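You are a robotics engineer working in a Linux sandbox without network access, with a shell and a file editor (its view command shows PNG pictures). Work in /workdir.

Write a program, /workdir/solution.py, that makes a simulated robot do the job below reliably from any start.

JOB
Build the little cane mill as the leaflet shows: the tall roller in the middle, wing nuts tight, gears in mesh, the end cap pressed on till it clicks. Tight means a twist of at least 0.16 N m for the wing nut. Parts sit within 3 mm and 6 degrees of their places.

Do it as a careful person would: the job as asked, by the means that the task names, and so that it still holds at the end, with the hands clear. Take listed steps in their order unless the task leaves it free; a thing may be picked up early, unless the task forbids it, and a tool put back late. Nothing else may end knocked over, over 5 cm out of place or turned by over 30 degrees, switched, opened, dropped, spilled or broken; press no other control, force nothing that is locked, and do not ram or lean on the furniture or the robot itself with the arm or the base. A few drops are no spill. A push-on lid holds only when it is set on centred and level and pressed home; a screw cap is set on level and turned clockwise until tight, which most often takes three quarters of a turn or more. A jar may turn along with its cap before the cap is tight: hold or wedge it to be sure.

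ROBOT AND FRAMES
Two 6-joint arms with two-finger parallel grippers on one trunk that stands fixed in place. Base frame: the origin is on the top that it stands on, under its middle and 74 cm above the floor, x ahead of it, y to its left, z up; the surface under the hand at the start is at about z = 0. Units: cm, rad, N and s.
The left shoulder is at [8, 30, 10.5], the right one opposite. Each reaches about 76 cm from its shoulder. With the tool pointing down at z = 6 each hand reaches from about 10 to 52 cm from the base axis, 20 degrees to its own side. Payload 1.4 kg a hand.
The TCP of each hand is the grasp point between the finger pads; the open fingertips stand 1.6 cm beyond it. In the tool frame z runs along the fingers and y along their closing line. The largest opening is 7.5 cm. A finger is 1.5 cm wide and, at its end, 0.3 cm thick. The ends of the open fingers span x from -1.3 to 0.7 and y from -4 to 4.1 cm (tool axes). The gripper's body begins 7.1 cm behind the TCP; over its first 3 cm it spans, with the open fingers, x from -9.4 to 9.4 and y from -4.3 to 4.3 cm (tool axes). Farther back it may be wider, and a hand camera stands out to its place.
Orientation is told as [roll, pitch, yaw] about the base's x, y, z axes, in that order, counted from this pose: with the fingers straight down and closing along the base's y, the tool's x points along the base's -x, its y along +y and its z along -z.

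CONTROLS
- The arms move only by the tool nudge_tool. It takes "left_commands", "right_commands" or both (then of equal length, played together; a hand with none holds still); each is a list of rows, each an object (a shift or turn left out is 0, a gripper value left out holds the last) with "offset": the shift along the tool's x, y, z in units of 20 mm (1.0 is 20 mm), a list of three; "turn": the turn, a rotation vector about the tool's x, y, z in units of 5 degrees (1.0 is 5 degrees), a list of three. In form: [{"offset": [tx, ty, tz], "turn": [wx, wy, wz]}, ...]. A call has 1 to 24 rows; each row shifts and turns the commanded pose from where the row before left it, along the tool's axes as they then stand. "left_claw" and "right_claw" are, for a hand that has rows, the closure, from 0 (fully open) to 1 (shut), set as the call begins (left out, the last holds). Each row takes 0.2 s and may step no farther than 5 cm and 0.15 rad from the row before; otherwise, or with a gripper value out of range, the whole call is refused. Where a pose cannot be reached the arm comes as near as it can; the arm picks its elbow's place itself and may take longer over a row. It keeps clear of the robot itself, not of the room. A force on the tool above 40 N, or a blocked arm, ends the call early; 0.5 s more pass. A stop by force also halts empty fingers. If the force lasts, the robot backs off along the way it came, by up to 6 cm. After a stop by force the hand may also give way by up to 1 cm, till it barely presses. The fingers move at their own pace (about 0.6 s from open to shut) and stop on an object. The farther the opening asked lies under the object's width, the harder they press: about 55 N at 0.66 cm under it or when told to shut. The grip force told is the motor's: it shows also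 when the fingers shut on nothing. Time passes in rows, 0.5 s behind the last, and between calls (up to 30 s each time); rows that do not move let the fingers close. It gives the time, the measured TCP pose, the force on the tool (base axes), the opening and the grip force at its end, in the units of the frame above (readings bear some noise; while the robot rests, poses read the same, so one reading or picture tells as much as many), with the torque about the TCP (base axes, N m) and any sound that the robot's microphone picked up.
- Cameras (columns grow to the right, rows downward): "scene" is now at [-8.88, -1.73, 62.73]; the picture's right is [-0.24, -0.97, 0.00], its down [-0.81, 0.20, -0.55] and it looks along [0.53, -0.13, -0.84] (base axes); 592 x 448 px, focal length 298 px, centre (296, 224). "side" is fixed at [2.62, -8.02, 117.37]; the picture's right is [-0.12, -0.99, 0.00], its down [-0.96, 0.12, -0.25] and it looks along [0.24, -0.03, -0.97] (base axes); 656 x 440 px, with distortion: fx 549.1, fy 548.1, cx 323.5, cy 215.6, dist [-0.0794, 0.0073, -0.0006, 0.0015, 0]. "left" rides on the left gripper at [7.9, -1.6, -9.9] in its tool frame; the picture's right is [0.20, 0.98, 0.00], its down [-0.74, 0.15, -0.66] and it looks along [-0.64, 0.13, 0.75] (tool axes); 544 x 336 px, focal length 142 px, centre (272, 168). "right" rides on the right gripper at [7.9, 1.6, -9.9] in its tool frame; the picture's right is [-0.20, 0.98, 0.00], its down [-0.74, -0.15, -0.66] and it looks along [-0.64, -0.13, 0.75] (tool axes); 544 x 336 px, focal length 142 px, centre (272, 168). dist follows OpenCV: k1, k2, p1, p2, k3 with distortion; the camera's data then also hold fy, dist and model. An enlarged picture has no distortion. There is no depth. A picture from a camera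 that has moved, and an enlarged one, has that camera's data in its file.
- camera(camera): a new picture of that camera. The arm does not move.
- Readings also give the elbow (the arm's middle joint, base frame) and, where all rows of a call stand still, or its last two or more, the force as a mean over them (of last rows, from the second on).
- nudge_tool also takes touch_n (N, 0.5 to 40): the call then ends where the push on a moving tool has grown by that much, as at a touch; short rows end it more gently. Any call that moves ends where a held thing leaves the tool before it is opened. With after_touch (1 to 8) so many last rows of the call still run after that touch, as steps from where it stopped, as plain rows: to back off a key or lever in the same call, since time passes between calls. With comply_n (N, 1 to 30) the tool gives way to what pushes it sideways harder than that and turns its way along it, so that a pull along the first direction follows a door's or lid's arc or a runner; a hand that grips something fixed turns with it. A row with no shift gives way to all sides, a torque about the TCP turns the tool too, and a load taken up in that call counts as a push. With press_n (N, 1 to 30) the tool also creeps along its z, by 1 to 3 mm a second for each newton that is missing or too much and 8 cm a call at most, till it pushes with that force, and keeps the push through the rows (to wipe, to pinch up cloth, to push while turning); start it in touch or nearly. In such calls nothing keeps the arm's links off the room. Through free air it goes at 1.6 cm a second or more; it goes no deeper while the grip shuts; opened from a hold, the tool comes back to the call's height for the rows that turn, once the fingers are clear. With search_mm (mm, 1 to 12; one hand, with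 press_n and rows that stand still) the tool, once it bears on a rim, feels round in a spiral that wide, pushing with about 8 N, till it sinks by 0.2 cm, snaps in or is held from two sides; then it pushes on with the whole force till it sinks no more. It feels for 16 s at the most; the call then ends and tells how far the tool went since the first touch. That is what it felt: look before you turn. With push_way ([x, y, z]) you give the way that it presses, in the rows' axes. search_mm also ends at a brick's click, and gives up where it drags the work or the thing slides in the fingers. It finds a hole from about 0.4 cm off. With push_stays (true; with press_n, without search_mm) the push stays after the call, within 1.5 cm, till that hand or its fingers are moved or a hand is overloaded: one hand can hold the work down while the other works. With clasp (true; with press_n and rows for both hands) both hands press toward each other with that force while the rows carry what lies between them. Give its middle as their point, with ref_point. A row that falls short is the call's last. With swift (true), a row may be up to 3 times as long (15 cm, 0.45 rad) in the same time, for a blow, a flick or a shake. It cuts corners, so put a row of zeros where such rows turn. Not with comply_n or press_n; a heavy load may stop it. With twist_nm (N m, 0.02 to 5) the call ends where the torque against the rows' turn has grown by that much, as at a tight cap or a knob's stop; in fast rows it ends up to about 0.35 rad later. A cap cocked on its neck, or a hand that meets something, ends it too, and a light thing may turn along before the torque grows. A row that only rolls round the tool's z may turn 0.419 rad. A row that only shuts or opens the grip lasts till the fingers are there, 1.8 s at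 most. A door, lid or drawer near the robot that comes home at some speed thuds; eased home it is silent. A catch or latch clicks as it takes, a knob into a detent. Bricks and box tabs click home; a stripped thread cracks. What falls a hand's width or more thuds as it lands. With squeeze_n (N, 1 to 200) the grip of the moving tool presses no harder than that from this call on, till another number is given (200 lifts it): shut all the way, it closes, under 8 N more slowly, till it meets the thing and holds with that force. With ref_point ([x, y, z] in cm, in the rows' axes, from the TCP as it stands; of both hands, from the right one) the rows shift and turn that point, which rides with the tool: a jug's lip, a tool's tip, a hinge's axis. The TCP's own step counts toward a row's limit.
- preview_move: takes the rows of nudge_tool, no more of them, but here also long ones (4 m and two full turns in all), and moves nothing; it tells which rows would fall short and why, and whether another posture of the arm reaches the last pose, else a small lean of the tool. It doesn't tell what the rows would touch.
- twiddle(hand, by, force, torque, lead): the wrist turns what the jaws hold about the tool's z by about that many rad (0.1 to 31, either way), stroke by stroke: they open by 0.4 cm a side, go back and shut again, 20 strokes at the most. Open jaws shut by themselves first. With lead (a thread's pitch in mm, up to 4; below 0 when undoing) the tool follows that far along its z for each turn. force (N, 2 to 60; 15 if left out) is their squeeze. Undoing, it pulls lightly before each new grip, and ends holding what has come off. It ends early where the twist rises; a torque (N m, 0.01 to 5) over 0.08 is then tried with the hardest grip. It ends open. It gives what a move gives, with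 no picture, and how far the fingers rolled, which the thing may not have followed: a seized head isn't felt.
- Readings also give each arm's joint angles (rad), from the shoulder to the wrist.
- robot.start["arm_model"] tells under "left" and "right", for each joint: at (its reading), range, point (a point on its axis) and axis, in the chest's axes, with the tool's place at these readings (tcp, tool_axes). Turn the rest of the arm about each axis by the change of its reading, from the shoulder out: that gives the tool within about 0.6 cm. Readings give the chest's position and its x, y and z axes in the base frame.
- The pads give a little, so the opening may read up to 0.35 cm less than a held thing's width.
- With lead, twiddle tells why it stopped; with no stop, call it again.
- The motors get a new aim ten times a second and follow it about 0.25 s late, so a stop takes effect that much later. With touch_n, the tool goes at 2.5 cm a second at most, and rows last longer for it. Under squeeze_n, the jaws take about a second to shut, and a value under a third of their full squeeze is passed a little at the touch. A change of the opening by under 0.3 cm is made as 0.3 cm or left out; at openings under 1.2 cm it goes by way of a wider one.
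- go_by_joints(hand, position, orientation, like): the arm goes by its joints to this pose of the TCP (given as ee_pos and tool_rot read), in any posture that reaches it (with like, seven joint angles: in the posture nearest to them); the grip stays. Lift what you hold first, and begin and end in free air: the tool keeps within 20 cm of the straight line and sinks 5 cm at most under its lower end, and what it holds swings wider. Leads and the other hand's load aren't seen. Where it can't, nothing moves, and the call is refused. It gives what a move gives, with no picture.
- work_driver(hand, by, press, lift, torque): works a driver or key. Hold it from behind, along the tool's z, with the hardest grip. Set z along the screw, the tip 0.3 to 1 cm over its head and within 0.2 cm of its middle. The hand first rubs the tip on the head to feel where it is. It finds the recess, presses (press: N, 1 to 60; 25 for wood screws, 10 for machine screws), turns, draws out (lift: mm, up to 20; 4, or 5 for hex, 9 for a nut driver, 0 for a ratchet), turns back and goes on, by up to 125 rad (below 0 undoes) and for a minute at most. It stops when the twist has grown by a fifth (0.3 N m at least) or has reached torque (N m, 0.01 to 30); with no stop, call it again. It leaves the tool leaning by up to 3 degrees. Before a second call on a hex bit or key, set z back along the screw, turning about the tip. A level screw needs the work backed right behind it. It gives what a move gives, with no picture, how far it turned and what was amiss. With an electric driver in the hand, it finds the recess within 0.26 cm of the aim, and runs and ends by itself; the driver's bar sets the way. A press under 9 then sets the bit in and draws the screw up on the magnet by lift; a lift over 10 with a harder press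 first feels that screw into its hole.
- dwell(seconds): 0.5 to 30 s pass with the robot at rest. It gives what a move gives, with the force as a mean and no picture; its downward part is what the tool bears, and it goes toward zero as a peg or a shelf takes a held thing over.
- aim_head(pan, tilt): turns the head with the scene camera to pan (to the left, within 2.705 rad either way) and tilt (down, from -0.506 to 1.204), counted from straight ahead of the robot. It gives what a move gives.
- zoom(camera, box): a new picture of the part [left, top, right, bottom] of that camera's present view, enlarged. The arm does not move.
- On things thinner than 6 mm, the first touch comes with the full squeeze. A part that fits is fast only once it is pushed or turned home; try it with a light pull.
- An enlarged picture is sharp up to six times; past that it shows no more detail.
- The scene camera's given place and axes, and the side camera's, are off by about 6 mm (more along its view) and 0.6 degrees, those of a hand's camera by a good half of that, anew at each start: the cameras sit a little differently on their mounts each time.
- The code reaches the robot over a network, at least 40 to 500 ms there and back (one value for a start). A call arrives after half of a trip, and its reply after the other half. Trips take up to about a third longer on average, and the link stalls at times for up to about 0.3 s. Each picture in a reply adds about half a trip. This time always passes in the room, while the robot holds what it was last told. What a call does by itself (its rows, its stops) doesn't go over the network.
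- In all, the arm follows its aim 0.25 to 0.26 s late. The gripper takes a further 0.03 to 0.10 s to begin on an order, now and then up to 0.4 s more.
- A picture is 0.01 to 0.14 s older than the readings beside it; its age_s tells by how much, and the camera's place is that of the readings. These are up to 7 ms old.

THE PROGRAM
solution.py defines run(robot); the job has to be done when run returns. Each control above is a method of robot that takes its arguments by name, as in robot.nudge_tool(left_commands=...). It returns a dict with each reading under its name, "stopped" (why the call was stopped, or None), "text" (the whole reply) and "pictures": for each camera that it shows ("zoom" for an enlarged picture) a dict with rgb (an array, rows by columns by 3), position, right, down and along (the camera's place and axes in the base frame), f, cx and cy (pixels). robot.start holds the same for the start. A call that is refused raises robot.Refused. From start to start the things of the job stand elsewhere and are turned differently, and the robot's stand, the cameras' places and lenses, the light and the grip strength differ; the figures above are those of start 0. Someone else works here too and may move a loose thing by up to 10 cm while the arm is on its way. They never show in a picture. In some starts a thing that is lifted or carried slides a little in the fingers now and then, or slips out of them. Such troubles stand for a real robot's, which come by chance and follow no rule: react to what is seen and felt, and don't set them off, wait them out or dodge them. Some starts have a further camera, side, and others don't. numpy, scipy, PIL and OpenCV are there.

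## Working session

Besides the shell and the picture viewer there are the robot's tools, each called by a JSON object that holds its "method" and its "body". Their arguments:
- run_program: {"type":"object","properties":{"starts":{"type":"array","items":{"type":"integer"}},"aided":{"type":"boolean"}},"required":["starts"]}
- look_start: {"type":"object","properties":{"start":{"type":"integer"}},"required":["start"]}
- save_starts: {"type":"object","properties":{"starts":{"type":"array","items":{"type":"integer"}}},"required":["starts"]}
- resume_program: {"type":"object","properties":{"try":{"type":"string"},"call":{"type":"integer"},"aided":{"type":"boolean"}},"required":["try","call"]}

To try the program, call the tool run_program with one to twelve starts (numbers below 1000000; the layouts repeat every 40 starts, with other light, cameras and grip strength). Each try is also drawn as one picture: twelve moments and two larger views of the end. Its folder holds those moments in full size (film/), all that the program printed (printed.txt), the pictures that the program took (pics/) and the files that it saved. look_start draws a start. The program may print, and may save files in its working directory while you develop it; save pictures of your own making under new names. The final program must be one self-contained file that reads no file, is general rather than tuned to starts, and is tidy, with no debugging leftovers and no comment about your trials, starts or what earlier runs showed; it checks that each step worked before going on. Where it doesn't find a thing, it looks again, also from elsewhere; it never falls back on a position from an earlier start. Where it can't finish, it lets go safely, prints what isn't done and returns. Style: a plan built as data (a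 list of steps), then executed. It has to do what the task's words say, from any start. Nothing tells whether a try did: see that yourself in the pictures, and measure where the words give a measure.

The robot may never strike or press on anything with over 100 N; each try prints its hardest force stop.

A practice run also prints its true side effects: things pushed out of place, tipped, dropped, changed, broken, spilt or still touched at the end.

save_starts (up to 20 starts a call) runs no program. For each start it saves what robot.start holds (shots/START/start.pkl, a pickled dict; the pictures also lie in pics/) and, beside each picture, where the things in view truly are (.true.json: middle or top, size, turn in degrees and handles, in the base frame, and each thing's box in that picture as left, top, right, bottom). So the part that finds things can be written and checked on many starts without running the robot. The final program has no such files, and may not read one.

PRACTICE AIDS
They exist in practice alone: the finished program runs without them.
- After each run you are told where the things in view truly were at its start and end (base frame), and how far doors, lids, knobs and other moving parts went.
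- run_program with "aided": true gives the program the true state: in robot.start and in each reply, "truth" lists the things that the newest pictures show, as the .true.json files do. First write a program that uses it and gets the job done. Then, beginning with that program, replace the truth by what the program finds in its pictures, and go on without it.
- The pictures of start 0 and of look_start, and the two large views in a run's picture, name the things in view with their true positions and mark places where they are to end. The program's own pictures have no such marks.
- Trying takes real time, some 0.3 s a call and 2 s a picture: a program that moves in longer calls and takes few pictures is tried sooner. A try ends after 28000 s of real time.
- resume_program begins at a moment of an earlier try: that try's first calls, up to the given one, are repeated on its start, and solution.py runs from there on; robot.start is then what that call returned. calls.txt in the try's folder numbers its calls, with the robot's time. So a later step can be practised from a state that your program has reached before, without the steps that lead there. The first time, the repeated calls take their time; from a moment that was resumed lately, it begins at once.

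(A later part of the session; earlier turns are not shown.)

```bash
cd /workdir && cat src/j_hands.py
```

```text
# ---------------------------------------------------------------- picking up and putting down

CLEAR, FAINT = 0.33, 0.24
LOOKOUTS = np.array([(x, y, 0.0) for x in (-14, 14) for y in (-36, -14, 14, 36)])


def slips(arm):
    """How the held part may lie after it has pivoted between the pads or, if it is long, slid along them."""
    pivots = [turned(arm.in_hand, Y * angle * DEG, 0.5 * Z) for angle in (18, -18, 36, -36, 54, -54)]
    shape, down = arm.held.kind.shape, unit(arm.tool[2, :3] * (-1, 0, -1))
    along = arm.in_hand[:3, shape.half.argmax()]
    ways = [down] + [way for way in (along, -along) if -0.5 < way @ down < 0.95]
    slides = [far * way for far in (1.5, 2.5, 3.5, 4.5) for way in ways if far < shape.half.max()]
    return [shifted(arm.in_hand, slide) for slide in slides] + pivots


def well_held(arm):
    """Whether the pads still lie on one of the held part's holds."""
    points = [hold.point for hold in arm.held.kind.holds if abs(hold.width - arm.held_width) < 0.6]
    return np.linalg.norm(apply(arm.in_hand, points) - (-0.2, 0, 0.75), axis=1).min() < 1.4


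class Hands:
    """What the arms can do with any part."""

    def __init__(self, robot):
        self.link, self.world = Link(robot), World()
        self.world.arms = {side: Arm(self.link, side) for side in ("left", "right")}
        self.eyes = Eyes(self.link, self.world)

    # ---- getting about

    def clear_the_view(self):
        """Raise both hands from where they start and swing them aside."""
        for arm in self.world.arms.values():
            T = arm.tool
            outward = unit((T[:3, 3] - ARM_BASE[arm.side]) * (1, 1, 0))
            arm.glide(shifted(turned(T, cross(outward, Z) * 25 * DEG, T[:3, 3]), Z * 10), step=3.0)
            arm.follow([arm.q, np.array(PARKED[arm.side][0])])

    def park(self, arm, which=0):
        goal = np.array(PARKED[arm.side][which])
        if abs(arm.q - goal).max() > 0.1:
            arm.follow(self.world.find_path(arm, goal))
            arm.bias = np.eye(4)

    def reopen(self, arm, opening):
        """Set the empty fingers; where they might touch something meanwhile, first go toward the parking place."""
        def room(q):
            openings = np.linspace(arm.opening, opening, 4)
            return np.min([self.world.arm_clearance(arm, q, between) for between in openings], 0)

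        if abs(opening - arm.opening) < 0.15:
            return
        if room(arm.q[None])[0] < 0.6:
            path = self.world.find_path(arm, np.array(PARKED[arm.side][0]))
            for i, leg in enumerate(np.linspace(path[:-1], path[1:], 40, axis=1)):
                clear = leg[room(leg) > 1.2]
                if len(clear):
                    arm.follow(path[:i + 1] + [clear[0]])
                    break
        arm.set_opening(opening)

    def travel(self, arm, T, opening=None):
        for other in self.world.arms.values():
            if other is not arm and not other.held:
                self.park(other)
        if opening:
            self.reopen(arm, opening)
        if gap(arm.tool, T)[0] > 8:
            arm.bias = np.eye(4)
        q, room = arm.joints(T)
        if room < 0:
            raise Trouble(f"the {arm.side} arm doesn't reach there")
        arm.follow(self.world.find_path(arm, q), 0.7 if arm.held else 1.0)
        arm.settle(T, 0.25, 1)

    # ---- looking

    def scenery(self, point, without=()):
        """The shapes by which a hand near this point tells where it is."""
        if abs(point[1]) > HOLDERS[0][1] - 2:
            return [self.world.board]
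        parts = [(p.detail or p.kind.shape, p.T) for p in self.world.seated() if p not in without]
        return [(FOOT_SHAPE, self.world.mill)] + parts

    def viewpoints(self, arm, point):
        """Postures in which the hand's camera has a point before it, and the room round the arm in each."""
        low, high = [-2.2, -0.6, 0.6, -0.3, -0.8, -1.7], [2.2, 1.3, 2.4, 1.4, 0.8, 1.7]
        q = np.random.default_rng(2).uniform(low, high, (45000, 6))
        tools = arm.tool_at(q)
        seen = np.linalg.inv(tools @ arm.mount)[:, :3] @ np.r_[point, 1]
        far = np.linalg.norm(seen, axis=1)
        good = (far > 20) & (far < 36) & (abs(seen[:, 0]) < 0.7 * seen[:, 2]) & (tools[:, 2, 2] < -0.45)
        q = q[good & (seen[:, 1] < -0.05 * seen[:, 2]) & (seen[:, 1] > -0.75 * seen[:, 2])][:600]
        return q, self.world.arm_clearance(arm, q, OPEN, reach=9.0) if len(q) else np.zeros(0)

    def look_down_on(self, point):
        """Take a hand to where its camera has a steep, clear view of a point. Returns that arm, or None."""
        options = []
        for arm in self.world.arms.values():
            q, gaps = self.viewpoints(arm, point)
            q = q[(gaps > 4) & (arm.tool_at(q)[:, 2, 3] > 17)]
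            for posture, eye in zip(q, arm.camera_at(q)[:, :3, 3]):
                options.append((unit(eye - point)[2] - 0.01 * np.linalg.norm(eye - point), arm, posture))
        if not options:
            return None
        _, arm, posture = max(options, key=lambda option: option[0])
        self.travel(arm, arm.tool_at(posture))
        return arm

    def look_past_arms(self, parkings):
        for which in parkings:
            if self.world.missing():
                for arm in self.world.arms.values():
                    self.park(arm, which)
                self.eyes.survey(self.eyes.tiles(), self.eyes.shoot_fixed)

    def look_closely(self, kinds):
        """Look for the missing parts of these kinds with the hands' cameras: where they may be, then all round."""
        eyes, world = self.eyes, self.world
        for lead in world.open_leads(kinds)[:5]:
            arm = self.look_down_on(lead.middle) if world.missing([lead.kind]) else None
            if arm:
                group = next(group for group in SEARCHES if lead.kind in group)
                eyes.name_part(group, eyes.close_ups(arm), lead.middle)
        for point in [part.middle * (1, 1, 0) for part in world.lost[-1:]] + list(LOOKOUTS):
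            arm = self.look_down_on(point) if world.missing(kinds) else None
            if arm:
                eyes.survey([eyes.shoot(arm.side, point, 38.0)], eyes.close_ups(arm))
        for lead in world.open_leads(kinds):
            if world.missing([lead.kind]):
                world.parts.append(lead)
        world.leads = []

    def locate_camera(self, arm, view, q, spread):
        wrist, covers = arm.chain(q)[0][4], self.world.solids(fixtures=False)
        camera = Unknown(arm.camera_at(q), spread, 3.3 * spread, about=wrist)
        marks = (FOOT_SHAPE, self.world.mill), (BOARD_SHAPE, np.eye(4))
        fit = Fit([Sighting(view, shape, [T], [camera], covers) for shape, T in marks], [camera])
        fit.hunt((1.0, 0.5, 0.2, 0.05, 0.0, 0.0), round(3 + 6 * spread))
        say("cal", arm.side, np.round(fit.support, 2), fit.counts, camera.T[:3, 3] - camera.guess[:3, 3], "%.2f" % (gap(camera.T, camera.guess)[1] / DEG))  # DEV
        show("cal", fit)  # DEV
        return Sight(view, q, camera.T, wrist, fit.doubt(camera), fit.score * (fit.counts[0] > 150))

    def reconcile(self, arm, sights):
        """Fit each view anew, starting from what the others tell. Returns the sights that agree."""
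        for i, sight in enumerate(sights):
            arm.learn([other for other in sights if other is not sight and other.score > CLEAR])
            sights[i] = max(sight, self.locate_camera(arm, sight.view, sight.q, 0.5), key=lambda one: one.score)
        clear = [sight for sight in sights if sight.score > CLEAR]
        say("misfits", arm.learn(clear))  # DEV
        return [sight for sight, misfit in zip(clear, arm.learn(clear)) if misfit < 2.5]

    def sight_fingers(self, arm):
        """Put the camera's place on the hand right by where the open fingers show."""
        view, mount = self.eyes.shoot(arm.side, apply(arm.tool, -0.6 * Z), 9.5), Unknown(arm.mount, 0.33, 0.3)
        view.covers = []
        fingers = Sighting(view, open_fingers_shape(), [np.eye(4)], [mount])
        fit = Fit([fingers], [mount]).hunt((1.0, 0.4, 0.1, 0.0, 0.0), 12)
        say("fingers", arm.side, "%.2f" % fit.score, mount.x)  # DEV
        if fit.score > 0.5:
            arm.first_mount, arm.mount_doubt, arm.errors[12:18] = mount.T, 0.13, 0.0

    def calibrate(self, arm):
        """Look at the mill from several postures, to learn where the hand truly is."""
        q, gaps = self.viewpoints(arm, 3.0 * Z)
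        sights, good = [], []
        while len(good) < 6 and len(sights) < 12:
            spread = [1.3, 0.9, 0.7, 0.6, 0.5, 0.5][len(good)]
            choice = q[gaps >= min(3.0 + 4.0 * spread, np.sort(gaps)[-12])]
            novelty = [np.linalg.norm((choice - sight.q) * [2, 1.5, 1.5, 1.5, 1.5, 0.7], axis=1) for sight in sights]
            merit = np.min(novelty, 0) if sights else -np.linalg.norm(choice - np.median(choice, 0), axis=1)
            self.travel(arm, arm.tool_at(choice[merit.argmax()]))
            if arm.mount_doubt == 1.0:
                self.sight_fingers(arm)
            sights.append(self.locate_camera(arm, self.eyes.shoot(arm.side, 3.0 * Z, 30.0), arm.q, spread))
            good = [sight for sight in sights if sight.score > CLEAR]
            if len(good) >= 6:
                good = self.reconcile(arm, sights)
            if good:
                arm.learn(good)
        say("errors", arm.errors / ERROR_SIZES)  # DEV
        if len(good) < 4:
            raise Trouble(f"the {arm.side} hand's camera doesn't make out the mill")

    def sight_loose(self, arm, part):
        """Look at a part from over it, and put right its pose and the hand's. Returns whether it lies as thought."""
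        kind, world = part.kind, self.world
        covers, size = world.covers([part]), 2 * min(kind.shape.radius, 6.5) + 3
        near = self.eyes.shoot(arm.side, part.middle, size)
        far = self.eyes.shoot_fixed(part.middle, 2 * kind.shape.radius + 4)
        place = Unknown(part.T, 0.15, min(3.0, 10 / kind.shape.radius), about=part.middle)
        tool, cameras = Unknown(arm.tool, 0.3, 0.4), [Unknown(view.C, 0.05, 0.001) for view in far]
        close = Sighting(near, kind.shape, [place], [tool, arm.mount], covers)
        distant = [Sighting(view, kind.shape, [place], [camera], covers) for view, camera in zip(far, cameras)]
        Fit(distant, [place]).run((1.0, 0.2, 0.0))
        Fit([close], [tool]).hunt((1.3, 0.6, 0.2, 0.0), 4, 0.5)
        fit = Fit([close] + distant, [place, tool] + cameras).run((0.3, 0.1, 0.0, 0.0))
        say("sight", kind.name, np.round(fit.support, 2), fit.counts, "part", place.T[:3, 3] - part.T[:3, 3], "tool", tool.T[:3, 3] - arm.tool[:3, 3])  # DEV
        show("sight", fit)  # DEV
        if fit.score > CLEAR and gap(tool.T, arm.tool)[0] < 1.0:
            part.T = place.T
            arm.seen_at(tool.T)
            return True
        self.find_again(arm, part)
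        return False

    def find_again(self, arm, part):
        """Look for a part where it was. If it isn't made out, the hand still keeps clear of that place as it leaves."""
        self.world.lose(part)
        if not self.eyes.name_part([part.kind], self.eyes.close_ups(arm), part.middle, 6.0):
            self.world.shunned.append((part.kind.solid, part.T))
            raise Trouble(f"the {part.kind.name} is no longer where it was")
        self.world.parts[-1].misses = part.misses

    def fit_scene(self, arm, views, part, place, at_mill, loose=(), doubt=1.0, least=CLEAR):
        """Fit a part's place (in the hand if it is held), at the mill also the hand's pose and those of the parts
        that sit loosely there. Returns how well the hand's camera sees the part, and how well it or else the fixed
        cameras see where the hand is."""
        tool, covers = Unknown(arm.tool, 0.25 * doubt, 0.4 * doubt), self.world.covers([part])
        links, solid = ([tool, place], arm.tool @ place.T) if part is arm.held else ([place], place.T)
        fixed = {view: Unknown(view.C, 0.1 if at_mill else 0.04, 0.001) for view in views if view.camera != arm.side}
        eyes = {view: [fixed[view]] if view in fixed else [tool, arm.mount] for view in views}
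        wobbly = [Unknown(p.seat, 0.03, [0.7, 0.7, 2.0]) for p in loose]
        scenery = [(shape, T, T) for shape, T in self.scenery(solid[:3, 3], [part, *loose])]
        scenery += [(p.detail or p.kind.shape, p.T, unknown) for p, unknown in zip(loose, wobbly)]
        around = [Sighting(view, shape, [link], eyes[view],
                           [cover for cover in covers if cover[1] is not T] + [(part.kind.solid, solid)], 300)
                  for view in views for shape, T, link in scenery if at_mill]
        around = [s for s in around if len(s.trace()[1]) > 15]
        itself = [Sighting(view, part.kind.shape, links, eyes[view], covers) for view in views]
        for group, unknown in ((around, tool), (itself, place)):
            if any(s.view not in fixed for s in group):
                Fit([s for s in group if s.view not in fixed], [unknown]).hunt((1.0, 0.4, 0.1, 0.0), 4, 0.4)
        blind = at_mill and sum(len(s.trace()[1]) for s in around if s.view not in fixed) < 120
        fit = Fit(itself + around, [tool, place, *fixed.values(), *wobbly])
        fit.best_of([fit.x, np.r_[np.zeros(6), fit.x[6:]]][:1 + at_mill], (0.5, 0.15, 0.0, 0.0)[1 - blind:], 0.48)
        seen, afar = ([fit.score_of([s for s in group if (s.view in fixed) == far]) for group in (itself, around)]
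                      for far in (False, True))
        if seen[0] > CLEAR:
            seen[0] = max(seen[0], fit.score_of(itself))
        if blind:
            seen[1] = min(afar)
        elif sum(count for s, count in zip(itself, fit.counts) if s.view in fixed) > 150:
            seen[1] = max(seen[1], min(seen[0], *afar) - 0.1)
        say("held" if part is arm.held else "seen", part.kind.name, np.round(seen, 2), np.round(fit.support[:len(itself)], 2), fit.counts[:len(itself)], "place", (place.T @ pose(part.kind.middle) - place.guess @ pose(part.kind.middle))[:3, 3], rotvec(inv(place.guess) @ place.T) / DEG, "tool", tool.T[:3, 3] - arm.tool[:3, 3], "%.1f" % (gap(tool.T, arm.tool)[1] / DEG))  # DEV
        show("held", fit)  # DEV
        if seen[1] > least:
            arm.seen_at(tool.T)
            for p, unknown in zip(loose, wobbly):
                p.T = unknown.T
        return seen

    def sight_held(self, arm, at_mill=False, loose=(), doubt=1.0):
        """Look at the held part, to put right how it lies in the hand."""
        self.check_grip(arm)
        part, kind = arm.held, arm.held.kind
        T, size = arm.tool @ arm.in_hand, min(kind.shape.radius, 6.0)
        end, middle = T[:3, 3], apply(T, kind.middle)
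        spans = [(end, 6.0), ((end + middle) / 2, 12 + 2 * size)] if at_mill else [(middle, 2 * size + 3)]
        views = [self.eyes.shoot(arm.side, *span) for span in spans]
        views += self.eyes.shoot_fixed(middle, 2 * kind.shape.radius + 8)
        tries = [(arm.in_hand, wider, CLEAR) for wider in (doubt, 2.0, 4.0)]
        tries += [(slip, 2.5, CLEAR + 0.05) for slip in slips(arm)]
        for guess, wider, least in tries + [(arm.in_hand, doubt, FAINT)]:
            grip = Unknown(guess, 0.15 * wider, 3.0 * wider, about=0.5 * Z)
            seen = self.fit_scene(arm, views, part, grip, at_mill, loose, min(wider, 2.5), least)
            if min(seen[:1 + at_mill]) > least:
                arm.in_hand = grip.T
                part.T = arm.tool @ arm.in_hand
                return
        raise Trouble(f"the {kind.name} in the hand can't be made out")

    def sight_seated(self, arm, part, turn=2.0):
        """Look at a part in the mill. Returns its pose as seen, or None."""
        size = part.kind.shape.radius
        views = [self.eyes.shoot(arm.side, part.middle, 2 * min(size, 6.0) + 8)]
        views += self.eyes.shoot_fixed(part.middle, 2 * size + 8)
        for wider, angle in [(1.0, 0.0)] + [(3.0, angle) for angle in part.kind.other_turns()]:
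            turns = [1.5 * wider, 1.5 * wider, turn * wider]
            place = Unknown(part.T @ spin(angle), 0.12 * wider, turns, about=part.middle)
            if self.fit_scene(arm, views, part, place, True, doubt=min(wider, 2.0))[0] > CLEAR + 0.05 * (angle != 0):
                return place.T
        return None

    # ---- taking and letting go

    def widest(self, arm, T, width, part):
        """How far the fingers can open round a part, with the tool at T."""
        q = arm.joints(np.array([T, T @ pose(-Z * APPROACH / 2)]))[0]
        openings = [min(OPEN, round(width + play, 1)) for play in (1.8, 1.4, 1.0, LEAST_PLAY)]
        gaps = [self.world.arm_clearance(arm, q, opening, [part], reach=0.5).min() for opening in openings]
        return next(opening for opening, room in zip(openings, gaps) if room > min(0.3, gaps[-1] - 0.03))

    def pick_up(self, route):
        """Grip and lift a part. Returns False where the grip has to be chosen anew."""
        arm, part = route.arm, route.part
        part.T, part.misses = route.start, part.misses + ((arm.side, route.start @ route.grip),)
        opening = self.widest(arm, part.T @ route.grip, route.width, part)
        self.travel(arm, part.T @ route.grip @ pose(-Z * APPROACH), opening)
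        if not self.sight_loose(arm, part):
            return False
        T = part.T @ route.grip
        if self.world.arm_clearance(arm, arm.joints(T[None])[0], opening, [part])[0] < -0.12:
            return False
        arm.glide(T @ pose(-Z * 2.5))
        arm.settle(T @ pose(-Z * 2.5), 0.1, 2)
        reply = arm.glide(T, step=0.6, touch_n=12)
        arm.settle(T, 0.08, 2)
        if part.kind is NUT and abs(part.tilt - 90 * DEG) < 15 * DEG:
            over_ground = self.world.clearance(T[None], hand_balls(arm.side, opening), [])[0]
            arm.reach(shifted(T, -Z * (over_ground + 0.15)), step=0.3)
        say("at grip", reply["stopped"], (inv(T) @ arm.tool)[:3, 3], "open %.2f/%.2f" % (arm.opening, opening), reply[arm.side + "_ft_force"])  # DEV
        reply = arm.set_opening(0.0)
        say("gripped %.2f of %.2f" % (arm.opening, route.width), reply[arm.side + "_gripper_force"], reply[arm.side + "_ft_force"])  # DEV
        on_corners = part.kind is GEAR and HUB_FLATS + 0.17 < arm.opening < 3.0
        if on_corners or not -0.45 < arm.opening - route.width < 0.25:
            arm.set_opening(opening)
            arm.glide(T @ pose(-Z * APPROACH))
            if on_corners:
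                part.T = part.T @ spin(30 * DEG)
                return False
            self.find_again(arm, part)
            raise Trouble(f"the grip on the {part.kind.name} missed")
        arm.held, arm.in_hand, arm.held_width, part.home = part, inv(route.grip), arm.opening, part.T
        T, arm.sent = arm.tool, arm.read()
        reply = arm.reach(T, shifted(T, Z * 1.0), shifted(T, Z * 3.2), step=0.7)
        say("lifted", reply[arm.side + "_ft_force"], "%.2f" % arm.opening, arm.tool[:3, 3] - T[:3, 3], (arm.q - arm.joints(shifted(T, Z * 3.2))[0]) / DEG)  # DEV
        arm.settle(shifted(T, Z * 3.2), 0.3, 2)
        self.sight_held(arm)
        if not well_held(arm):
            self.set_down(arm, Spot(part.home, 1), part.home)
            return False
        part.misses = ()
        return True

    def shove(self, parts):
        """Slide one of these parts with the fingertips to where it is easier to grip."""
        options = [option for part in parts if part.kind.shape.radius < 4.5 for option in shoves(self.world, part)]
        if not options:
            raise Trouble(f"no {parts[0].kind.name} is within reach")
        _, arm, part, start, move = max(options, key=lambda option: option[0])
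        say("shove", arm.side, part.middle, move, "lean %.0f" % (angle_between(start[:3, 2], -Z) / DEG), ["%.1f" % o[0] for o in options])  # DEV
        before = part.middle
        self.travel(arm, shifted(start, 3 * Z), SHOVE_OPENING)
        if self.sight_loose(arm, part):
            start = shifted(start, (part.middle - before) * (1, 1, 0))
            arm.glide(start, step=0.6, touch_n=12)
            arm.settle(start, 0.1, 2)
            arm.glide(shifted(start, move), step=0.4, touch_n=15)
            way, T = unit(move), arm.tool
            part.T = shifted(part.T, way * max((T - start)[:3, 3] @ way - 0.8, 0))
            arm.glide(shifted(T, -0.7 * way), shifted(T, 3 * Z - 0.7 * way), step=0.6)
            self.find_again(arm, part)

    def check_grip(self, arm):
        if arm.opening < arm.held_width - 0.25:
            part, arm.held = arm.held, None
            part.T = arm.tool @ arm.in_hand
            self.world.lose(part)
            raise Trouble(f"the {part.kind.name} slipped out of the fingers")

    def carry(self, route):
        """Bring the held part over the next spot of its route. Returns that spot and the part's pose there."""
        arm = route.arm
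        for _ in range(3):
            grip = arm.in_hand
            spot, T = route.next_spot(inv(grip))
            self.travel(arm, station(T, *spot.way[-1]) @ inv(grip))
            self.sight_held(arm)
            if alike(grip, arm.in_hand):
                return spot, T
        raise Trouble(f"the {route.part.kind.name} keeps shifting in the fingers")

    def let_go(self, arm):
        part, T = arm.held, arm.tool
        part.T, arm.held = T @ arm.in_hand, None
        arm.reach(T, step=0.6)
        arm.set_opening(self.widest(arm, T, arm.held_width + 0.15, part))
        say("opened", (inv(T) @ arm.tool)[:3, 3], rotvec(inv(T) @ arm.tool) / DEG)  # DEV
        arm.glide(T @ pose(-Z * APPROACH), step=1.0)

    def move_part(self, arm, T):
        A = arm.tool @ arm.in_hand
        shares = np.linspace(0, 1, 2 + int(gap(A, T)[1] / 0.1))[1:]
        arm.glide(*[blend(A, T, s) @ inv(arm.in_hand) for s in shares], step=0.6)
        arm.settle(T @ inv(arm.in_hand), 0.08, 2)
        arm.held.T = arm.tool @ arm.in_hand

    def line_up(self, arm, seat, entry, aside=0.0, loose=(), aim=None):
        """Bring the held part straight over a seat, till its end is about to enter. Returns the seat as it was seen."""
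        kind = arm.held.kind
        for look in range(6):
            self.sight_held(arm, True, loose, 1.0 if look == 0 else 0.5)
            T, seat = arm.held.T, aim() if aim else seat
            if kind.turns == 24:
                seat = seat @ spin(rotvec(inv(seat) @ T)[2])
            off, allowed = inv(shifted(seat, aside)) @ T, 0.11 + 0.02 * look
            say("  off", off[:3, 3] - Z * entry, rotvec(off) / DEG)  # DEV
            tilt, turn = angle_between(off[:3, 2], Z), abs(rotvec(off)[2])
            true = (tilt < min(1.5 * DEG, allowed / kind.shape.half[:2].max())
                    and turn < (allowed / 12 if kind is BRIDGE else 3 * DEG))
            if math.hypot(*off[:2, 3]) < allowed and true and off[2, 3] < entry + 0.55:
                break
            if math.hypot(*off[:2, 3]) > 2.5 or tilt > 14 * DEG:
                raise Trouble(f"the {kind.name} has shifted in the fingers")
            self.move_part(arm, shifted(seat, aside + Z * (entry + 0.3)))
        return seat

    def height_over(self, arm, seat):
        arm.held.T = arm.tool @ arm.in_hand
        return arm.held.T[2, 3] - seat[2, 3]

    def lower(self, arm, seat, ledges=(), most=12.0, twist=0.0, firm=3.0):
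        """Let the held part down till it bears on something with the most force allowed, or lightly on its seat.
        A roller that has entered and jams is rocked. Returns how far short of the seat the part stays."""
        height, force, arm.sent = self.height_over(arm, seat), 0.0, arm.aim(arm.q)
        lowest, rocked_under = height, ledges[0] - 0.25 if ledges and arm.held.kind in ROLLERS else 0.0
        for _ in range(40):
            to_ledges = [max(height - ledge + 0.35, 0.5) for ledge in ledges if height > ledge - 0.2]
            stride = 0.15 if force else min([1.2] + to_ledges)
            goal = shifted(seat, Z * max(height - stride, -0.1))
            wiggle = force and twist and height > 0.3
            turns = np.array([1, -1, 0]) * twist * min(4 * force / most, 3) if wiggle else (0,)
            way = [shifted(goal, (*aside, 0)) for aside in polygon(0.3, 6) if force > 3 and 0.3 < height < rocked_under]
            way += [goal @ spin(turn) for turn in turns]
            reply = arm.reach(*(way @ inv(arm.in_hand)), force=force, step=0.4)
            asked, before, height = height - goal[2, 3] + seat[2, 3], height, self.height_over(arm, seat)
            say("   down %.0f" % force, arm.held.T[:3, 3] - seat[:3, 3], rotvec(arm.held.T @ inv(seat)) / DEG, reply[arm.side + "_ft_force"], extra(reply))  # DEV
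            self.check_grip(arm)
            held_up = reply["stopped"] or force >= most and before - height < 0.1
            if height < -0.2 or height < 0.25 and force >= firm or held_up:
                break
            if height < 0.15 or before - height < max(0.55 * asked, 0.1):
                force = min(force + 3.0, most)
            elif lowest - height > 0.3:
                force = 0.0
            lowest = min(lowest, height)
        return height

    def lies_level(self, arm, seat, loose):
        """Look whether the held part has come down to a seat with both its ends."""
        self.sight_held(arm, True, loose, 0.5)
        say("  level", (inv(seat) @ arm.held.T)[:3, 3], "%.1f" % (arm.held.tilt / DEG))  # DEV
        return self.height_over(arm, seat) < 0.3 and arm.held.tilt < 1.7 * DEG

    def put_in(self, arm, seat, ledges, loose=(), aim=None, by_ends=False, **how):
        """Line the held part up and lower it into its seat; where it catches, lift it and try ever farther aside,
        the most often with a roller, which hides its hole. A part that goes in by its ends may catch at one of them
        unfelt, so it is looked at."""
        for attempt in range(12 if arm.held.kind in ROLLERS else 6):
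            aside = 0.12 * math.sqrt(attempt) * (attempt > 1) * rot(Z * attempt * 2.4) @ X
            seen = self.line_up(arm, seat, ledges[0], aside, loose, aim)
            checkpoint(self, "lined", arm.side, seen, ledges)  # DEV
            felt = self.lower(arm, shifted(seen, aside), ledges, **how) < 0.3
            if felt and (not by_ends or self.lies_level(arm, seen, loose)):
                return seen
            arm.reach(shifted(arm.tool, Z * (ledges[0] + 0.8 - self.height_over(arm, seat))), step=0.5)
        raise Trouble(f"the {arm.held.kind.name} doesn't go in")

    def ease_down(self, arm, seat, shoulder, loose):
        """Work the held part down over a shoulder in small circles, till it is seen to lie on its seat."""
        for attempt in range(6):
            heights = shoulder + np.linspace(0.35, -0.45, 16)
            asides = [0.3 * rot(Z * (2.1 * i + attempt)) @ X for i in range(len(heights))]
            way = [shifted(seat, Z * height + aside) @ inv(arm.in_hand) for height, aside in zip(heights, asides)]
            arm.reach(*way, step=0.6)
            self.lower(arm, seat, most=3.0)
            if self.lies_level(arm, seat, loose):
                return
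            self.move_part(arm, shifted(seat, Z * (shoulder + 0.5)))
        raise Trouble(f"the {arm.held.kind.name} doesn't go down")

    def set_down(self, arm, spot, T):
        """Let the held part go at a spot on its way."""
        part = arm.held
        if spot.socket:
            self.put_in(arm, T, (2.0,))
        else:
            self.lower(arm, T, most=3.0)
        self.let_go(arm)
        part.T = (spot.rest or spot).T
        if spot.rest not in (None, spot) and part.kind.turns < 24:
            self.find_again(arm, part)

    def rise(self, arm):
        """Draw the hand and what it holds straight up, out of whatever it is in."""
        for _ in range(8):
            goal = shifted(arm.tool, Z * 1.6)
            q, room = arm.joints(goal)
            if room < 0 or arm.room(q[None], arm.opening)[0] < 0:
                return
            if self.world.arm_clearance(arm, arm.q[None], arm.opening, load=self.world.load_of(arm))[0] > 0.4:
                return
            arm.glide(goal, step=0.6)
```

```bash
cd /workdir && cat src/k_build.py; cat src/i_steps.py; grep -n "KING_ROLLER\|SIDE_ROLLER" src/*.py
```

```text
# ---------------------------------------------------------------- building the mill

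ATTEMPTS = 12


def arc(start, end, step):
    """Angles from start to end, closer together at both ends."""
    count = math.ceil(abs(end - start) / step) + 1
    speed = np.minimum(np.minimum(np.arange(count) + 1, np.arange(count, 0, -1)) / 2, 1)
    return start + (end - start) * np.cumsum(speed) / speed.sum()


def sits_right(T, seat):
    """Whether a part stands upright in a seat or, like a nut on its thread, has gone farther down."""
    x, y, z = (T - seat)[:3, 3]
    return math.hypot(x, y, max(z, 0)) < 0.45 and angle_between(T[:3, 2], Z) < 7 * DEG


class Builder(Hands):
    """The skills that the plan's steps name."""

    def seat_of(self, step):
        return self.world.mill @ pose(step.seat, rot(Z * step.heading * DEG))

    def fetch(self, step, goals):
        """Get a part for the step into a hand, gripped so that it can go to one of the goals, and bring it there."""
        for _ in range(12):
            parts = self.world.loose(step.kind)
            if not parts:
                raise Trouble(f"no {step.kind.name} is in sight")
            in_the_way = [p for p in parts if np.linalg.norm(p.T[:2, 3] - goals[0].T[:2, 3]) < 2.0]
            route = (cheapest(Route(self.world, part, goals) for part in in_the_way or parts)
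                     or cheapest(route for part in parts for route in clearing_routes(self.world, part)))
            if route: say("route", step.name, route.arm.side, "%.1f" % route.cost, route.part.middle, "tilt %.0f" % (route.part.tilt / DEG), "w %.2f" % route.width, "lean %.0f" % (angle_between((route.start @ route.grip)[:3, 2], -Z) / DEG), route.grip[:3, 3])  # DEV
            if not route:
                self.shove(parts)
            elif self.pick_up(route):
                if in_the_way:
                    route.part.home = None
                    self.rise(route.arm)
                spot, T = self.carry(route)
                if spot in goals:
                    checkpoint(self, "over", step, route.arm.side, spot, T)  # DEV
                    return route.arm, spot, T
                self.set_down(route.arm, spot, T)
        raise Trouble(f"the {step.kind.name} can't be gripped the right way")

    def leave(self, arm, seat):
        """Let the held part go in its seat, and see that it sits there."""
        part = arm.held
        self.let_go(arm)
        part.T = seat
        seen = self.sight_seated(arm, part)
        say("TRUE", truths(part.kind.name.split()[-1]))  # DEV
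        if seen is not None and not sits_right(seen, seat):
            part.T = seen
            raise Trouble(f"the {part.kind.name} doesn't sit right")
        part.T = part.seat = seat if seen is None else seat @ spin(rotvec(inv(seat) @ seen)[2])

    def set_on(self, step, most):
        """Fetch a round part and lower it into its seat. Returns the arm, which still holds it, and the seat."""
        top = step.ledges[0] + HOVER
        arm, _, seat = self.fetch(step, [Spot(self.seat_of(step), 24, ((0, 0), (top / 2, 0), (top, 0)), socket=True)])
        return arm, self.put_in(arm, seat, step.ledges, most=most)

    def slip_on(self, step):
        self.leave(*self.set_on(step, step.push))

    def press_on(self, step):
        """Set the cap on and press ever harder till it clicks."""
        clicks = self.link.clicks
        arm, seat = self.set_on(step, 6.0)
        for force in np.arange(6.0, step.push + 1, 3.0):
            reply = arm.reach(shifted(seat, -0.2 * Z) @ inv(arm.in_hand), force=force, step=0.3)
            say("   press %.0f" % force, self.height_over(arm, seat), reply[arm.side + "_ft_force"], extra(reply))  # DEV
            if self.link.clicks > clicks or reply["stopped"]:
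                break
        if self.link.clicks == clicks:
            raise Trouble("the end cap doesn't click")
        self.leave(arm, seat)

    def over_shaft(self, seat, roller, height):
        """The seat, moved to where the roller's shaft is seen at that height."""
        along = height - roller.seat[2, 3]
        return lambda: shifted(seat, (apply(roller.T, Z * along) - seat[:3, 3]) * (1, 1, 0))

    def lay_bridge(self, step):
        """Thread the bridge on the tall shaft, then on the other shafts and the studs. Within its play, draw it
        away from the side to which the crank's weight will lean the tall shaft."""
        pause, top = 3.7, step.ledges[0] + HOVER
        arm, spot, seat = self.fetch(step, [
            Spot(self.seat_of(step), 2, ((0, 0), (pause, 0), (pause, turn * DEG), (top, turn * DEG)),
                 socket=True, cost=abs(turn) / 30)
            for turn in range(-60, 61, 15)])
        rollers, halfway = self.world.seated(KING_ROLLER, SIDE_ROLLER), station(seat, *spot.way[-2])
        on_king = self.over_shaft(halfway, self.world.seated_at(seat, KING_ROLLER), 15.5)
        self.put_in(arm, halfway, np.subtract(step.ledges[:2], pause), rollers, on_king, firm=0.0)
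        threaded = step.ledges[4] + 0.5
        self.put_in(arm, station(seat, threaded), np.subtract(step.ledges[2:4], threaded), rollers,
                    by_ends=True, most=6.0, twist=0.5 * DEG, firm=0.0)
        self.ease_down(arm, seat, step.ledges[4], rollers)
        checkpoint(self, "eased", arm.side, seat)  # DEV
        arm.reach(shifted(seat, (-0.4, -0.08, 0.0)) @ inv(arm.in_hand), force=1.0)
        self.leave(arm, seat)

    def screw_on(self, step):
        """Set a wing nut on its stud's thread and give it a first turn."""
        half = 30 * DEG
        way = ((0, -half), (0, half), (step.ledges[0] + HOVER, half))
        arm, _, thread = self.fetch(step, [Spot(self.seat_of(step), 24, way, socket=True)])
        self.put_in(arm, thread @ spin(half), step.ledges)
        arm.reach(*[thread @ spin(turn) @ inv(arm.in_hand) for turn in arc(half, -half, 0.1)], force=3.0)
        self.leave(arm, thread @ spin(-half))

    def tighten(self, step):
        """Turn a wing nut down stroke by stroke, gripping two flats of its body or the tips of its wings."""
        seat = self.seat_of(step)
        nut = self.world.seated_at(seat, NUT)
        arm, grip, first, last = widest_sweep(self.world, seat, nut)
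        height, wings = nut.T[2, 3] - seat[2, 3], heading((inv(seat) @ nut.T)[:3, 0])

        def at(bearing):
            return station(seat, max(height - 0.15, 0.0), bearing) @ grip

        def bearing_now():
            middle = (first + last) / 2
            return middle + wrap(heading((inv(seat) @ arm.tool @ inv(grip))[:3, 0]) - middle)

        def next_grip():
            return max((first - (first - wings - offset * DEG) % math.pi, offset * DEG) for offset in (22.5, 90, -22.5))

        self.travel(arm, shifted(at(next_grip()[0]), 1.2 * Z), NUT_OPENING)
        seen = self.sight_seated(arm, nut, 6.0)
        if seen is not None:
            wings = heading((inv(seat) @ seen)[:3, 0])
        for stroke in range(36):
            start, offset = next_grip()
            arm.sweep([at(bearing) for bearing in arc(bearing_now(), start, 0.3)], NUT_OPENING, swift=True)
            arm.settle(at(start), 0.2, 1)
            turning = [at(bearing) for bearing in arc(start, last, 0.3 if height > 0.1 else 0.16)]
            reply = arm.sweep(turning, 0.0, swift=True, twist_nm=0.25)
            if arm.opening < 1.2:
                raise Trouble("the fingers missed the wing nut")
            while (reply["stopped"] or reply[arm.side + "_torque"][2] > 0.22) and bearing_now() > last:
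                say("  stop", extra(reply), reply[arm.side + "_torque"], "%.0f" % (bearing_now() / DEG))  # DEV
                reply = arm.glide(at(bearing_now() - 6 * DEG))
                if reply[arm.side + "_torque"][2] > TIGHT:
                    break
            height -= (start - bearing_now()) * THREAD_PITCH / (2 * math.pi)
            wings = bearing_now() - offset
            nut.T = nut.seat = station(seat, max(height, 0.0), wings)
            say("stroke %.0f..%.0f w %.2f h %.2f" % (start / DEG, bearing_now() / DEG, arm.opening, height), reply[arm.side + "_torque"], extra(reply))  # DEV
            if reply[arm.side + "_torque"][2] > TIGHT:
                arm.glide(arm.tool)
                arm.set_opening(NUT_OPENING)
                arm.glide(shifted(arm.tool, Z * 1.6))
                nut.T = nut.seat = station(seat, 0.0, wings)
                seen = self.sight_seated(arm, nut, 6.0)
                say("TRUE", truths("nut"))  # DEV
                if seen is not None and seen[2, 3] > seat[2, 3] + 0.3:
                    raise Trouble("the wing nut is stuck short of the bridge")
                nut.tight = True
                return
        raise Trouble("the wing nut doesn't get tight")

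    def key_on(self, step):
        """Slide a gear or the crank on the flats of its shaft, and turn it to its heading before any teeth meet."""
        seat, top = self.seat_of(step), step.ledges[0] + HOVER
        roller = self.world.seated_at(seat, KING_ROLLER, SIDE_ROLLER)
        for arm in self.world.arms.values():
            self.park(arm)
        roller.detail = SHAFT_SHAPES[roller.kind.name]
        flats = self.eyes.find_turn(roller, roller.detail, 60) + (30 * DEG if step.kind is CRANK else 0)
        turn, pause = wrap(flats - step.heading * DEG, 60 * DEG), 0.0
        if roller.kind is SIDE_ROLLER:
            neighbour = self.eyes.find_turn(self.world.seated_at(self.world.mill, GEAR), GEAR.shape, 30)
            meshing, pause = wrap(turn + neighbour, 30 * DEG), step.ledges[1]
            seat, turn = seat @ spin(turn - meshing), meshing
        way = ((0, 0), (pause, -HEX_PLAY), (pause, HEX_PLAY), (pause, turn),
               (top, turn - 0.2), (top, turn + 0.2), (top, turn))
        sixths = range(-2, 4) if step.kind is CRANK else [0]
        goals = [Spot(seat @ spin(k * 60 * DEG), step.kind.turns, way, socket=True, cost=12.0 * (k != 0))
                 for k in sixths]
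        arm, _, seat = self.fetch(step, goals)
        ledges = [ledge - pause for ledge in step.ledges if ledge > pause]
        aim = self.over_shaft(station(seat, pause, turn), roller, seat[2, 3] + step.ledges[0])
        entered = self.put_in(arm, aim(), ledges, [roller], aim, most=step.push, twist=9 * DEG, firm=0.0)
        seat = pose([*entered[:2, 3], seat[2, 3]], seat[:3, :3])
        beyond = -math.copysign(HEX_PLAY, turn)
        angles = (*arc(turn, beyond, 0.1), beyond / 2, 0.0)
        arm.reach(*[station(seat, pause + 0.1, angle) @ inv(arm.in_hand) for angle in angles])
        outward = 0.02 * (seat - self.world.mill)[:3, 3] * (1, 1, 0)
        if self.lower(arm, shifted(seat, outward), step.ledges, step.push, twist=5 * DEG) > 0.3:
            raise Trouble(f"the {step.kind.name} doesn't go down")
        roller.T = roller.seat = roller.seat @ spin(-turn)
        roller.detail = None
        self.leave(arm, seat)

    # ---- keeping track

    def get_ready(self):
        self.clear_the_view()
        if not self.eyes.find_mill():
            for arm in self.world.arms.values():
                arm.follow([arm.q, np.array(PARKED[arm.side][1])])
            if not self.eyes.find_mill():
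                raise Trouble("the mill's foot can't be made out")
        tiles = self.eyes.tiles()
        self.eyes.find_bystanders(tiles)
        self.eyes.survey(tiles, self.eyes.shoot_fixed)
        self.look_past_arms([1])
        checkpoint(self, "surveyed")  # DEV
        for arm in self.world.arms.values():
            self.calibrate(arm)
        self.look_closely(KINDS)
        self.eyes.sort_rollers()

    def free_hands(self):
        """Put down what the hands hold, and take them out of the way."""
        for arm in self.world.arms.values():
            made_out = False
            if arm.held:
                with suppress(Trouble):
                    self.sight_held(arm)
                    made_out = True
            narrow = not arm.held and arm.opening < NUT_OPENING - 0.5
            if narrow and self.world.arm_clearance(arm, arm.q[None], NUT_OPENING)[0] > 0:
                arm.set_opening(NUT_OPENING)
            self.rise(arm)
            if arm.held:
                self.put_aside(arm, made_out)
        for arm in self.world.arms.values():
            self.park(arm)

    def put_aside(self, arm, made_out):
        """Lay the held part down in a free place or where it was taken from, or else as flat as the grip allows.
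        If it can't be made out in the hand, feel for the ground from higher up."""
        world, part, grip = self.world, arm.held, inv(arm.in_hand)
        spots = [spot for spot in way_stations(world, part) if made_out or not spot.socket]
        if part.home is not None:
            spots.append(Spot(part.home, 1, cost=1.0))
        found = best_spot(world, arm, part, grip, arm.held_width, spots, np.zeros(len(spots)))
        if not found:
            spots = way_stations(world, part, [(tilt, tilt) for tilt in range(5, 180, 10)])
            heights = np.array([4 * apply(spot.T, part.kind.middle)[2] for spot in spots])
            found = best_spot(world, arm, part, grip, max(arm.held_width, 1.3), spots, heights)
        if not found:
            raise Trouble(f"the {part.kind.name} can't be laid down")
        spot, T = found
        self.travel(arm, station(T, 3.0 if made_out else 6.0) @ grip)
        self.set_down(arm, spot, T)

    def check_work(self):
        """See that the mill holds all that has been put in. A part that two looks don't find there is lost."""
        for part in self.eyes.check_mill():
            arm = self.look_down_on(part.middle)
            if arm and self.eyes.is_absent(part, self.eyes.close_ups(arm)(part.middle, 2 * part.kind.shape.radius + 6)):
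                self.world.lose(part)
                raise Trouble(f"the {part.kind.name} is no longer in its place")

    def look_in_seat(self, step):
        """A part that was lost at its seat may be in it, on its way in, or cocked where it enters."""
        seat, world = self.seat_of(step), self.world
        lost = [p for p in world.lost if p.kind is step.kind and np.linalg.norm((p.T - seat)[:2, 3]) < 3]
        arm = self.look_down_on(seat[:3, 3]) if lost and world.missing([step.kind]) else None
        if arm:
            views = self.eyes.close_ups(arm)(seat[:3, 3], 2 * step.kind.shape.radius + 8)
            turns = rotvec(inv(seat) @ lost[-1].T)[2] + np.array(step.kind.other_turns())
            heights = (0, *step.ledges, *((-0.4, -0.8) if step.kind is NUT else ()))
            poses = [station(seat, height, turn) for height in heights for turn in turns]
            poses += [turned(station(seat, entry - 0.4, turn), (*lean, 0), seat[:3, 3] + Z * entry)
                      for entry in step.ledges[:1] for turn in turns for lean in polygon(20 * DEG, 8)]
            fits = [fit_part(step.kind, views, T, world.covers()) for T in poses]
            fit, T = max(fits, key=lambda pair: pair[0].score)
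            say("in seat? %.2f" % fit.score, (inv(seat) @ T)[:3, 3], rotvec(inv(seat) @ T) / DEG)  # DEV
            if fit.score > CLEAR + 0.05:
                world.parts.append(Part(step.kind, T, T if sits_right(T, seat) else None))

    def take_stock(self, step):
        self.world.shunned = []
        self.check_work()
        self.eyes.check_parts()
        self.look_in_seat(step)
        self.look_past_arms([0, 1])
        self.look_closely([step.kind])
        self.eyes.sort_rollers()

    def is_done(self, step):
        """Whether the step's seat is filled, and, for a nut that is to be tightened, whether that was felt."""
        there = [p for p in self.world.seated(step.kind) if np.linalg.norm((p.seat - self.seat_of(step))[:2, 3]) < 1.5]
        return bool(there) and (step.skill != "tighten" or there[0].tight)

    def to_do(self):
        return [step for step in PLAN if not self.is_done(step)]

    def work(self):
        """Do the plan's steps in their order. Where one goes wrong, clear up, look again and go on from there."""
        failures, shaken, step = dict.fromkeys(PLAN, 0), False, PLAN[0]
        while shaken or self.to_do():
            step = (self.to_do() or [step])[0]
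            checkpoint(self, "step", step)  # DEV
            if not self.world.is_open(self.seat_of(step), step.kind, self.world.seated()):
                raise Trouble(f"the way to the {step.kind.name}'s seat is closed")
            try:
                if shaken:
                    self.free_hands()
                    self.take_stock(step)
                else:
                    getattr(self, step.skill)(step)
                    self.check_work()
                shaken = False
            except Exception as mishap:
                say("TROUBLE", mishap, "" if isinstance(mishap, Trouble) else traceback.format_exc())  # DEV
                failures[step], shaken = failures[step] + 1, True
                if failures[step] == ATTEMPTS:
                    raise
                print(f"{self.link.last['time_s']:.0f} s, {step.name}: {mishap}. Clearing up and looking again.")

    def withdraw(self):
        """End with empty hands, clear of the work; at the worst, set down what they hold right below them."""
        with suppress(Exception):
            self.free_hands()
            return
        for arm in self.world.arms.values():
            with suppress(Trouble):
                T = arm.tool
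                if arm.held:
                    arm.glide(shifted(T, Z * (TABLE - T[2, 3])), step=0.6, touch_n=8)
                arm.held = None
                arm.set_opening(min(arm.opening + 1.5, OPEN))
                arm.glide(arm.tool @ pose(-Z * APPROACH), shifted(T, 6 * Z) @ pose(-Z * APPROACH), touch_n=12)
        with suppress(Exception):
            self.free_hands()


def run(robot):
    builder = Builder(robot)
    try:
        builder.get_ready()
        builder.work()
        print("The mill is built.")
    except Exception as mishap:
        say("GAVE UP", traceback.format_exc())  # DEV
        print(f"Stopped: {mishap}. Not done: {'; '.join(step.name for step in builder.to_do())}.")
    builder.withdraw()


# ---------------------------------------------------------------- the plan


@dataclass(eq=False)
class Step:
    """What to do with a part: its seat on the foot, the heights over the seat at which it may catch
    on its way down, its heading there (degrees) and the most force (N) that it is pushed with."""
    name: str
    skill: str
    kind: Kind
    seat: tuple
    ledges: tuple = ()
    heading: float = 0.0
    push: float = 12.0


PLAN = [
    Step("put in the middle bush", "slip_on", BUSH, (0, 0, 1.1), (1.4,)),
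    Step("put in the right bush", "slip_on", BUSH, (0, -5, 1.1), (1.4,)),
    Step("put in the left bush", "slip_on", BUSH, (0, 5, 1.1), (1.4,)),
    Step("put in the tall roller", "slip_on", KING_ROLLER, (0, 0, 1.4), (2.0,)),
    Step("put in the right roller", "slip_on", SIDE_ROLLER, (0, -5, 1.4), (2.0,)),
    Step("put in the left roller", "slip_on", SIDE_ROLLER, (0, 5, 1.4), (2.0,)),
    Step("put on the right spacer", "slip_on", SPACER, (0, -10.8, 2.55), (10.35,)),
    Step("put on the left spacer", "slip_on", SPACER, (0, 10.8, 2.55), (10.35,)),
    Step("put on the bridge", "lay_bridge", BRIDGE, (0, 0, 10.05), (6.45, 5.55, 3.15, 2.85, 1.0)),
    Step("start the right wing nut", "screw_on", NUT, (0, -10.8, 11.9), (1.0,)),
    Step("tighten the right wing nut", "tighten", NUT, (0, -10.8, 11.1)),
    Step("start the left wing nut", "screw_on", NUT, (0, 10.8, 11.9), (1.0,)),
    Step("tighten the left wing nut", "tighten", NUT, (0, 10.8, 11.1)),
    Step("put on the middle gear", "key_on", GEAR, (0, 0, 11.1), (5.4, 4.5)),
    Step("mesh the right gear", "key_on", GEAR, (0, -5, 11.1), (2.1, 1.2), 15),
    Step("mesh the left gear", "key_on", GEAR, (0, 5, 11.1), (2.1, 1.2), 15),
    Step("put on the crank", "key_on", CRANK, (0, 0, 13.5), (3.0, 2.1), 30, 6.0),
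    Step("press on the end cap", "press_on", CAP, (0, 0, 15.6), (0.9,), push=48.0),
]
HOVER = 1.0
THREAD_PITCH, TIGHT = 0.125, 0.34
src/d_kit.py:240:SIDE_ROLLER = roller_kind("side roller", 2, 11.8, None, [10.6])
src/d_kit.py:241:KING_ROLLER = roller_kind("king roller", 1, 14.2, 15.1, [10.8, 12.4])
src/d_kit.py:260:ROLLERS = [KING_ROLLER, SIDE_ROLLER]
src/d_kit.py:265:SHAFT_SHAPES = {SIDE_ROLLER.name: shaft_shape(11.8), KING_ROLLER.name: shaft_shape(14.2)}
src/g_eyes.py:184:SEARCHES = [[BRIDGE, CRANK], [BUSH, NUT], [CAP], [KING_ROLLER, SIDE_ROLLER], [GEAR], [SPACER]]
src/g_eyes.py:390:        rollers = world.loose(KING_ROLLER) + world.loose(SIDE_ROLLER)
src/g_eyes.py:391:        for roller in rollers if world.loose(KING_ROLLER) and len(rollers) == 3 else ():
src/g_eyes.py:395:            for kind in (KING_ROLLER, SIDE_ROLLER):
src/g_eyes.py:398:            readings.append((best[KING_ROLLER][0] - best[SIDE_ROLLER][0], roller, best))
src/g_eyes.py:401:            roller.kind = SIDE_ROLLER if rank else KING_ROLLER
src/i_steps.py:23:    Step("put in the tall roller", "slip_on", KING_ROLLER, (0, 0, 1.4), (2.0,)),
src/i_steps.py:24:    Step("put in the right roller", "slip_on", SIDE_ROLLER, (0, -5, 1.4), (2.0,)),
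src/i_steps.py:25:    Step("put in the left roller", "slip_on", SIDE_ROLLER, (0, 5, 1.4), (2.0,)),
src/k_build.py:97:        rollers, halfway = self.world.seated(KING_ROLLER, SIDE_ROLLER), station(seat, *spot.way[-2])
src/k_build.py:98:        on_king = self.over_shaft(halfway, self.world.seated_at(seat, KING_ROLLER), 15.5)
src/k_build.py:171:        roller = self.world.seated_at(seat, KING_ROLLER, SIDE_ROLLER)
src/k_build.py:177:        if roller.kind is SIDE_ROLLER:
```

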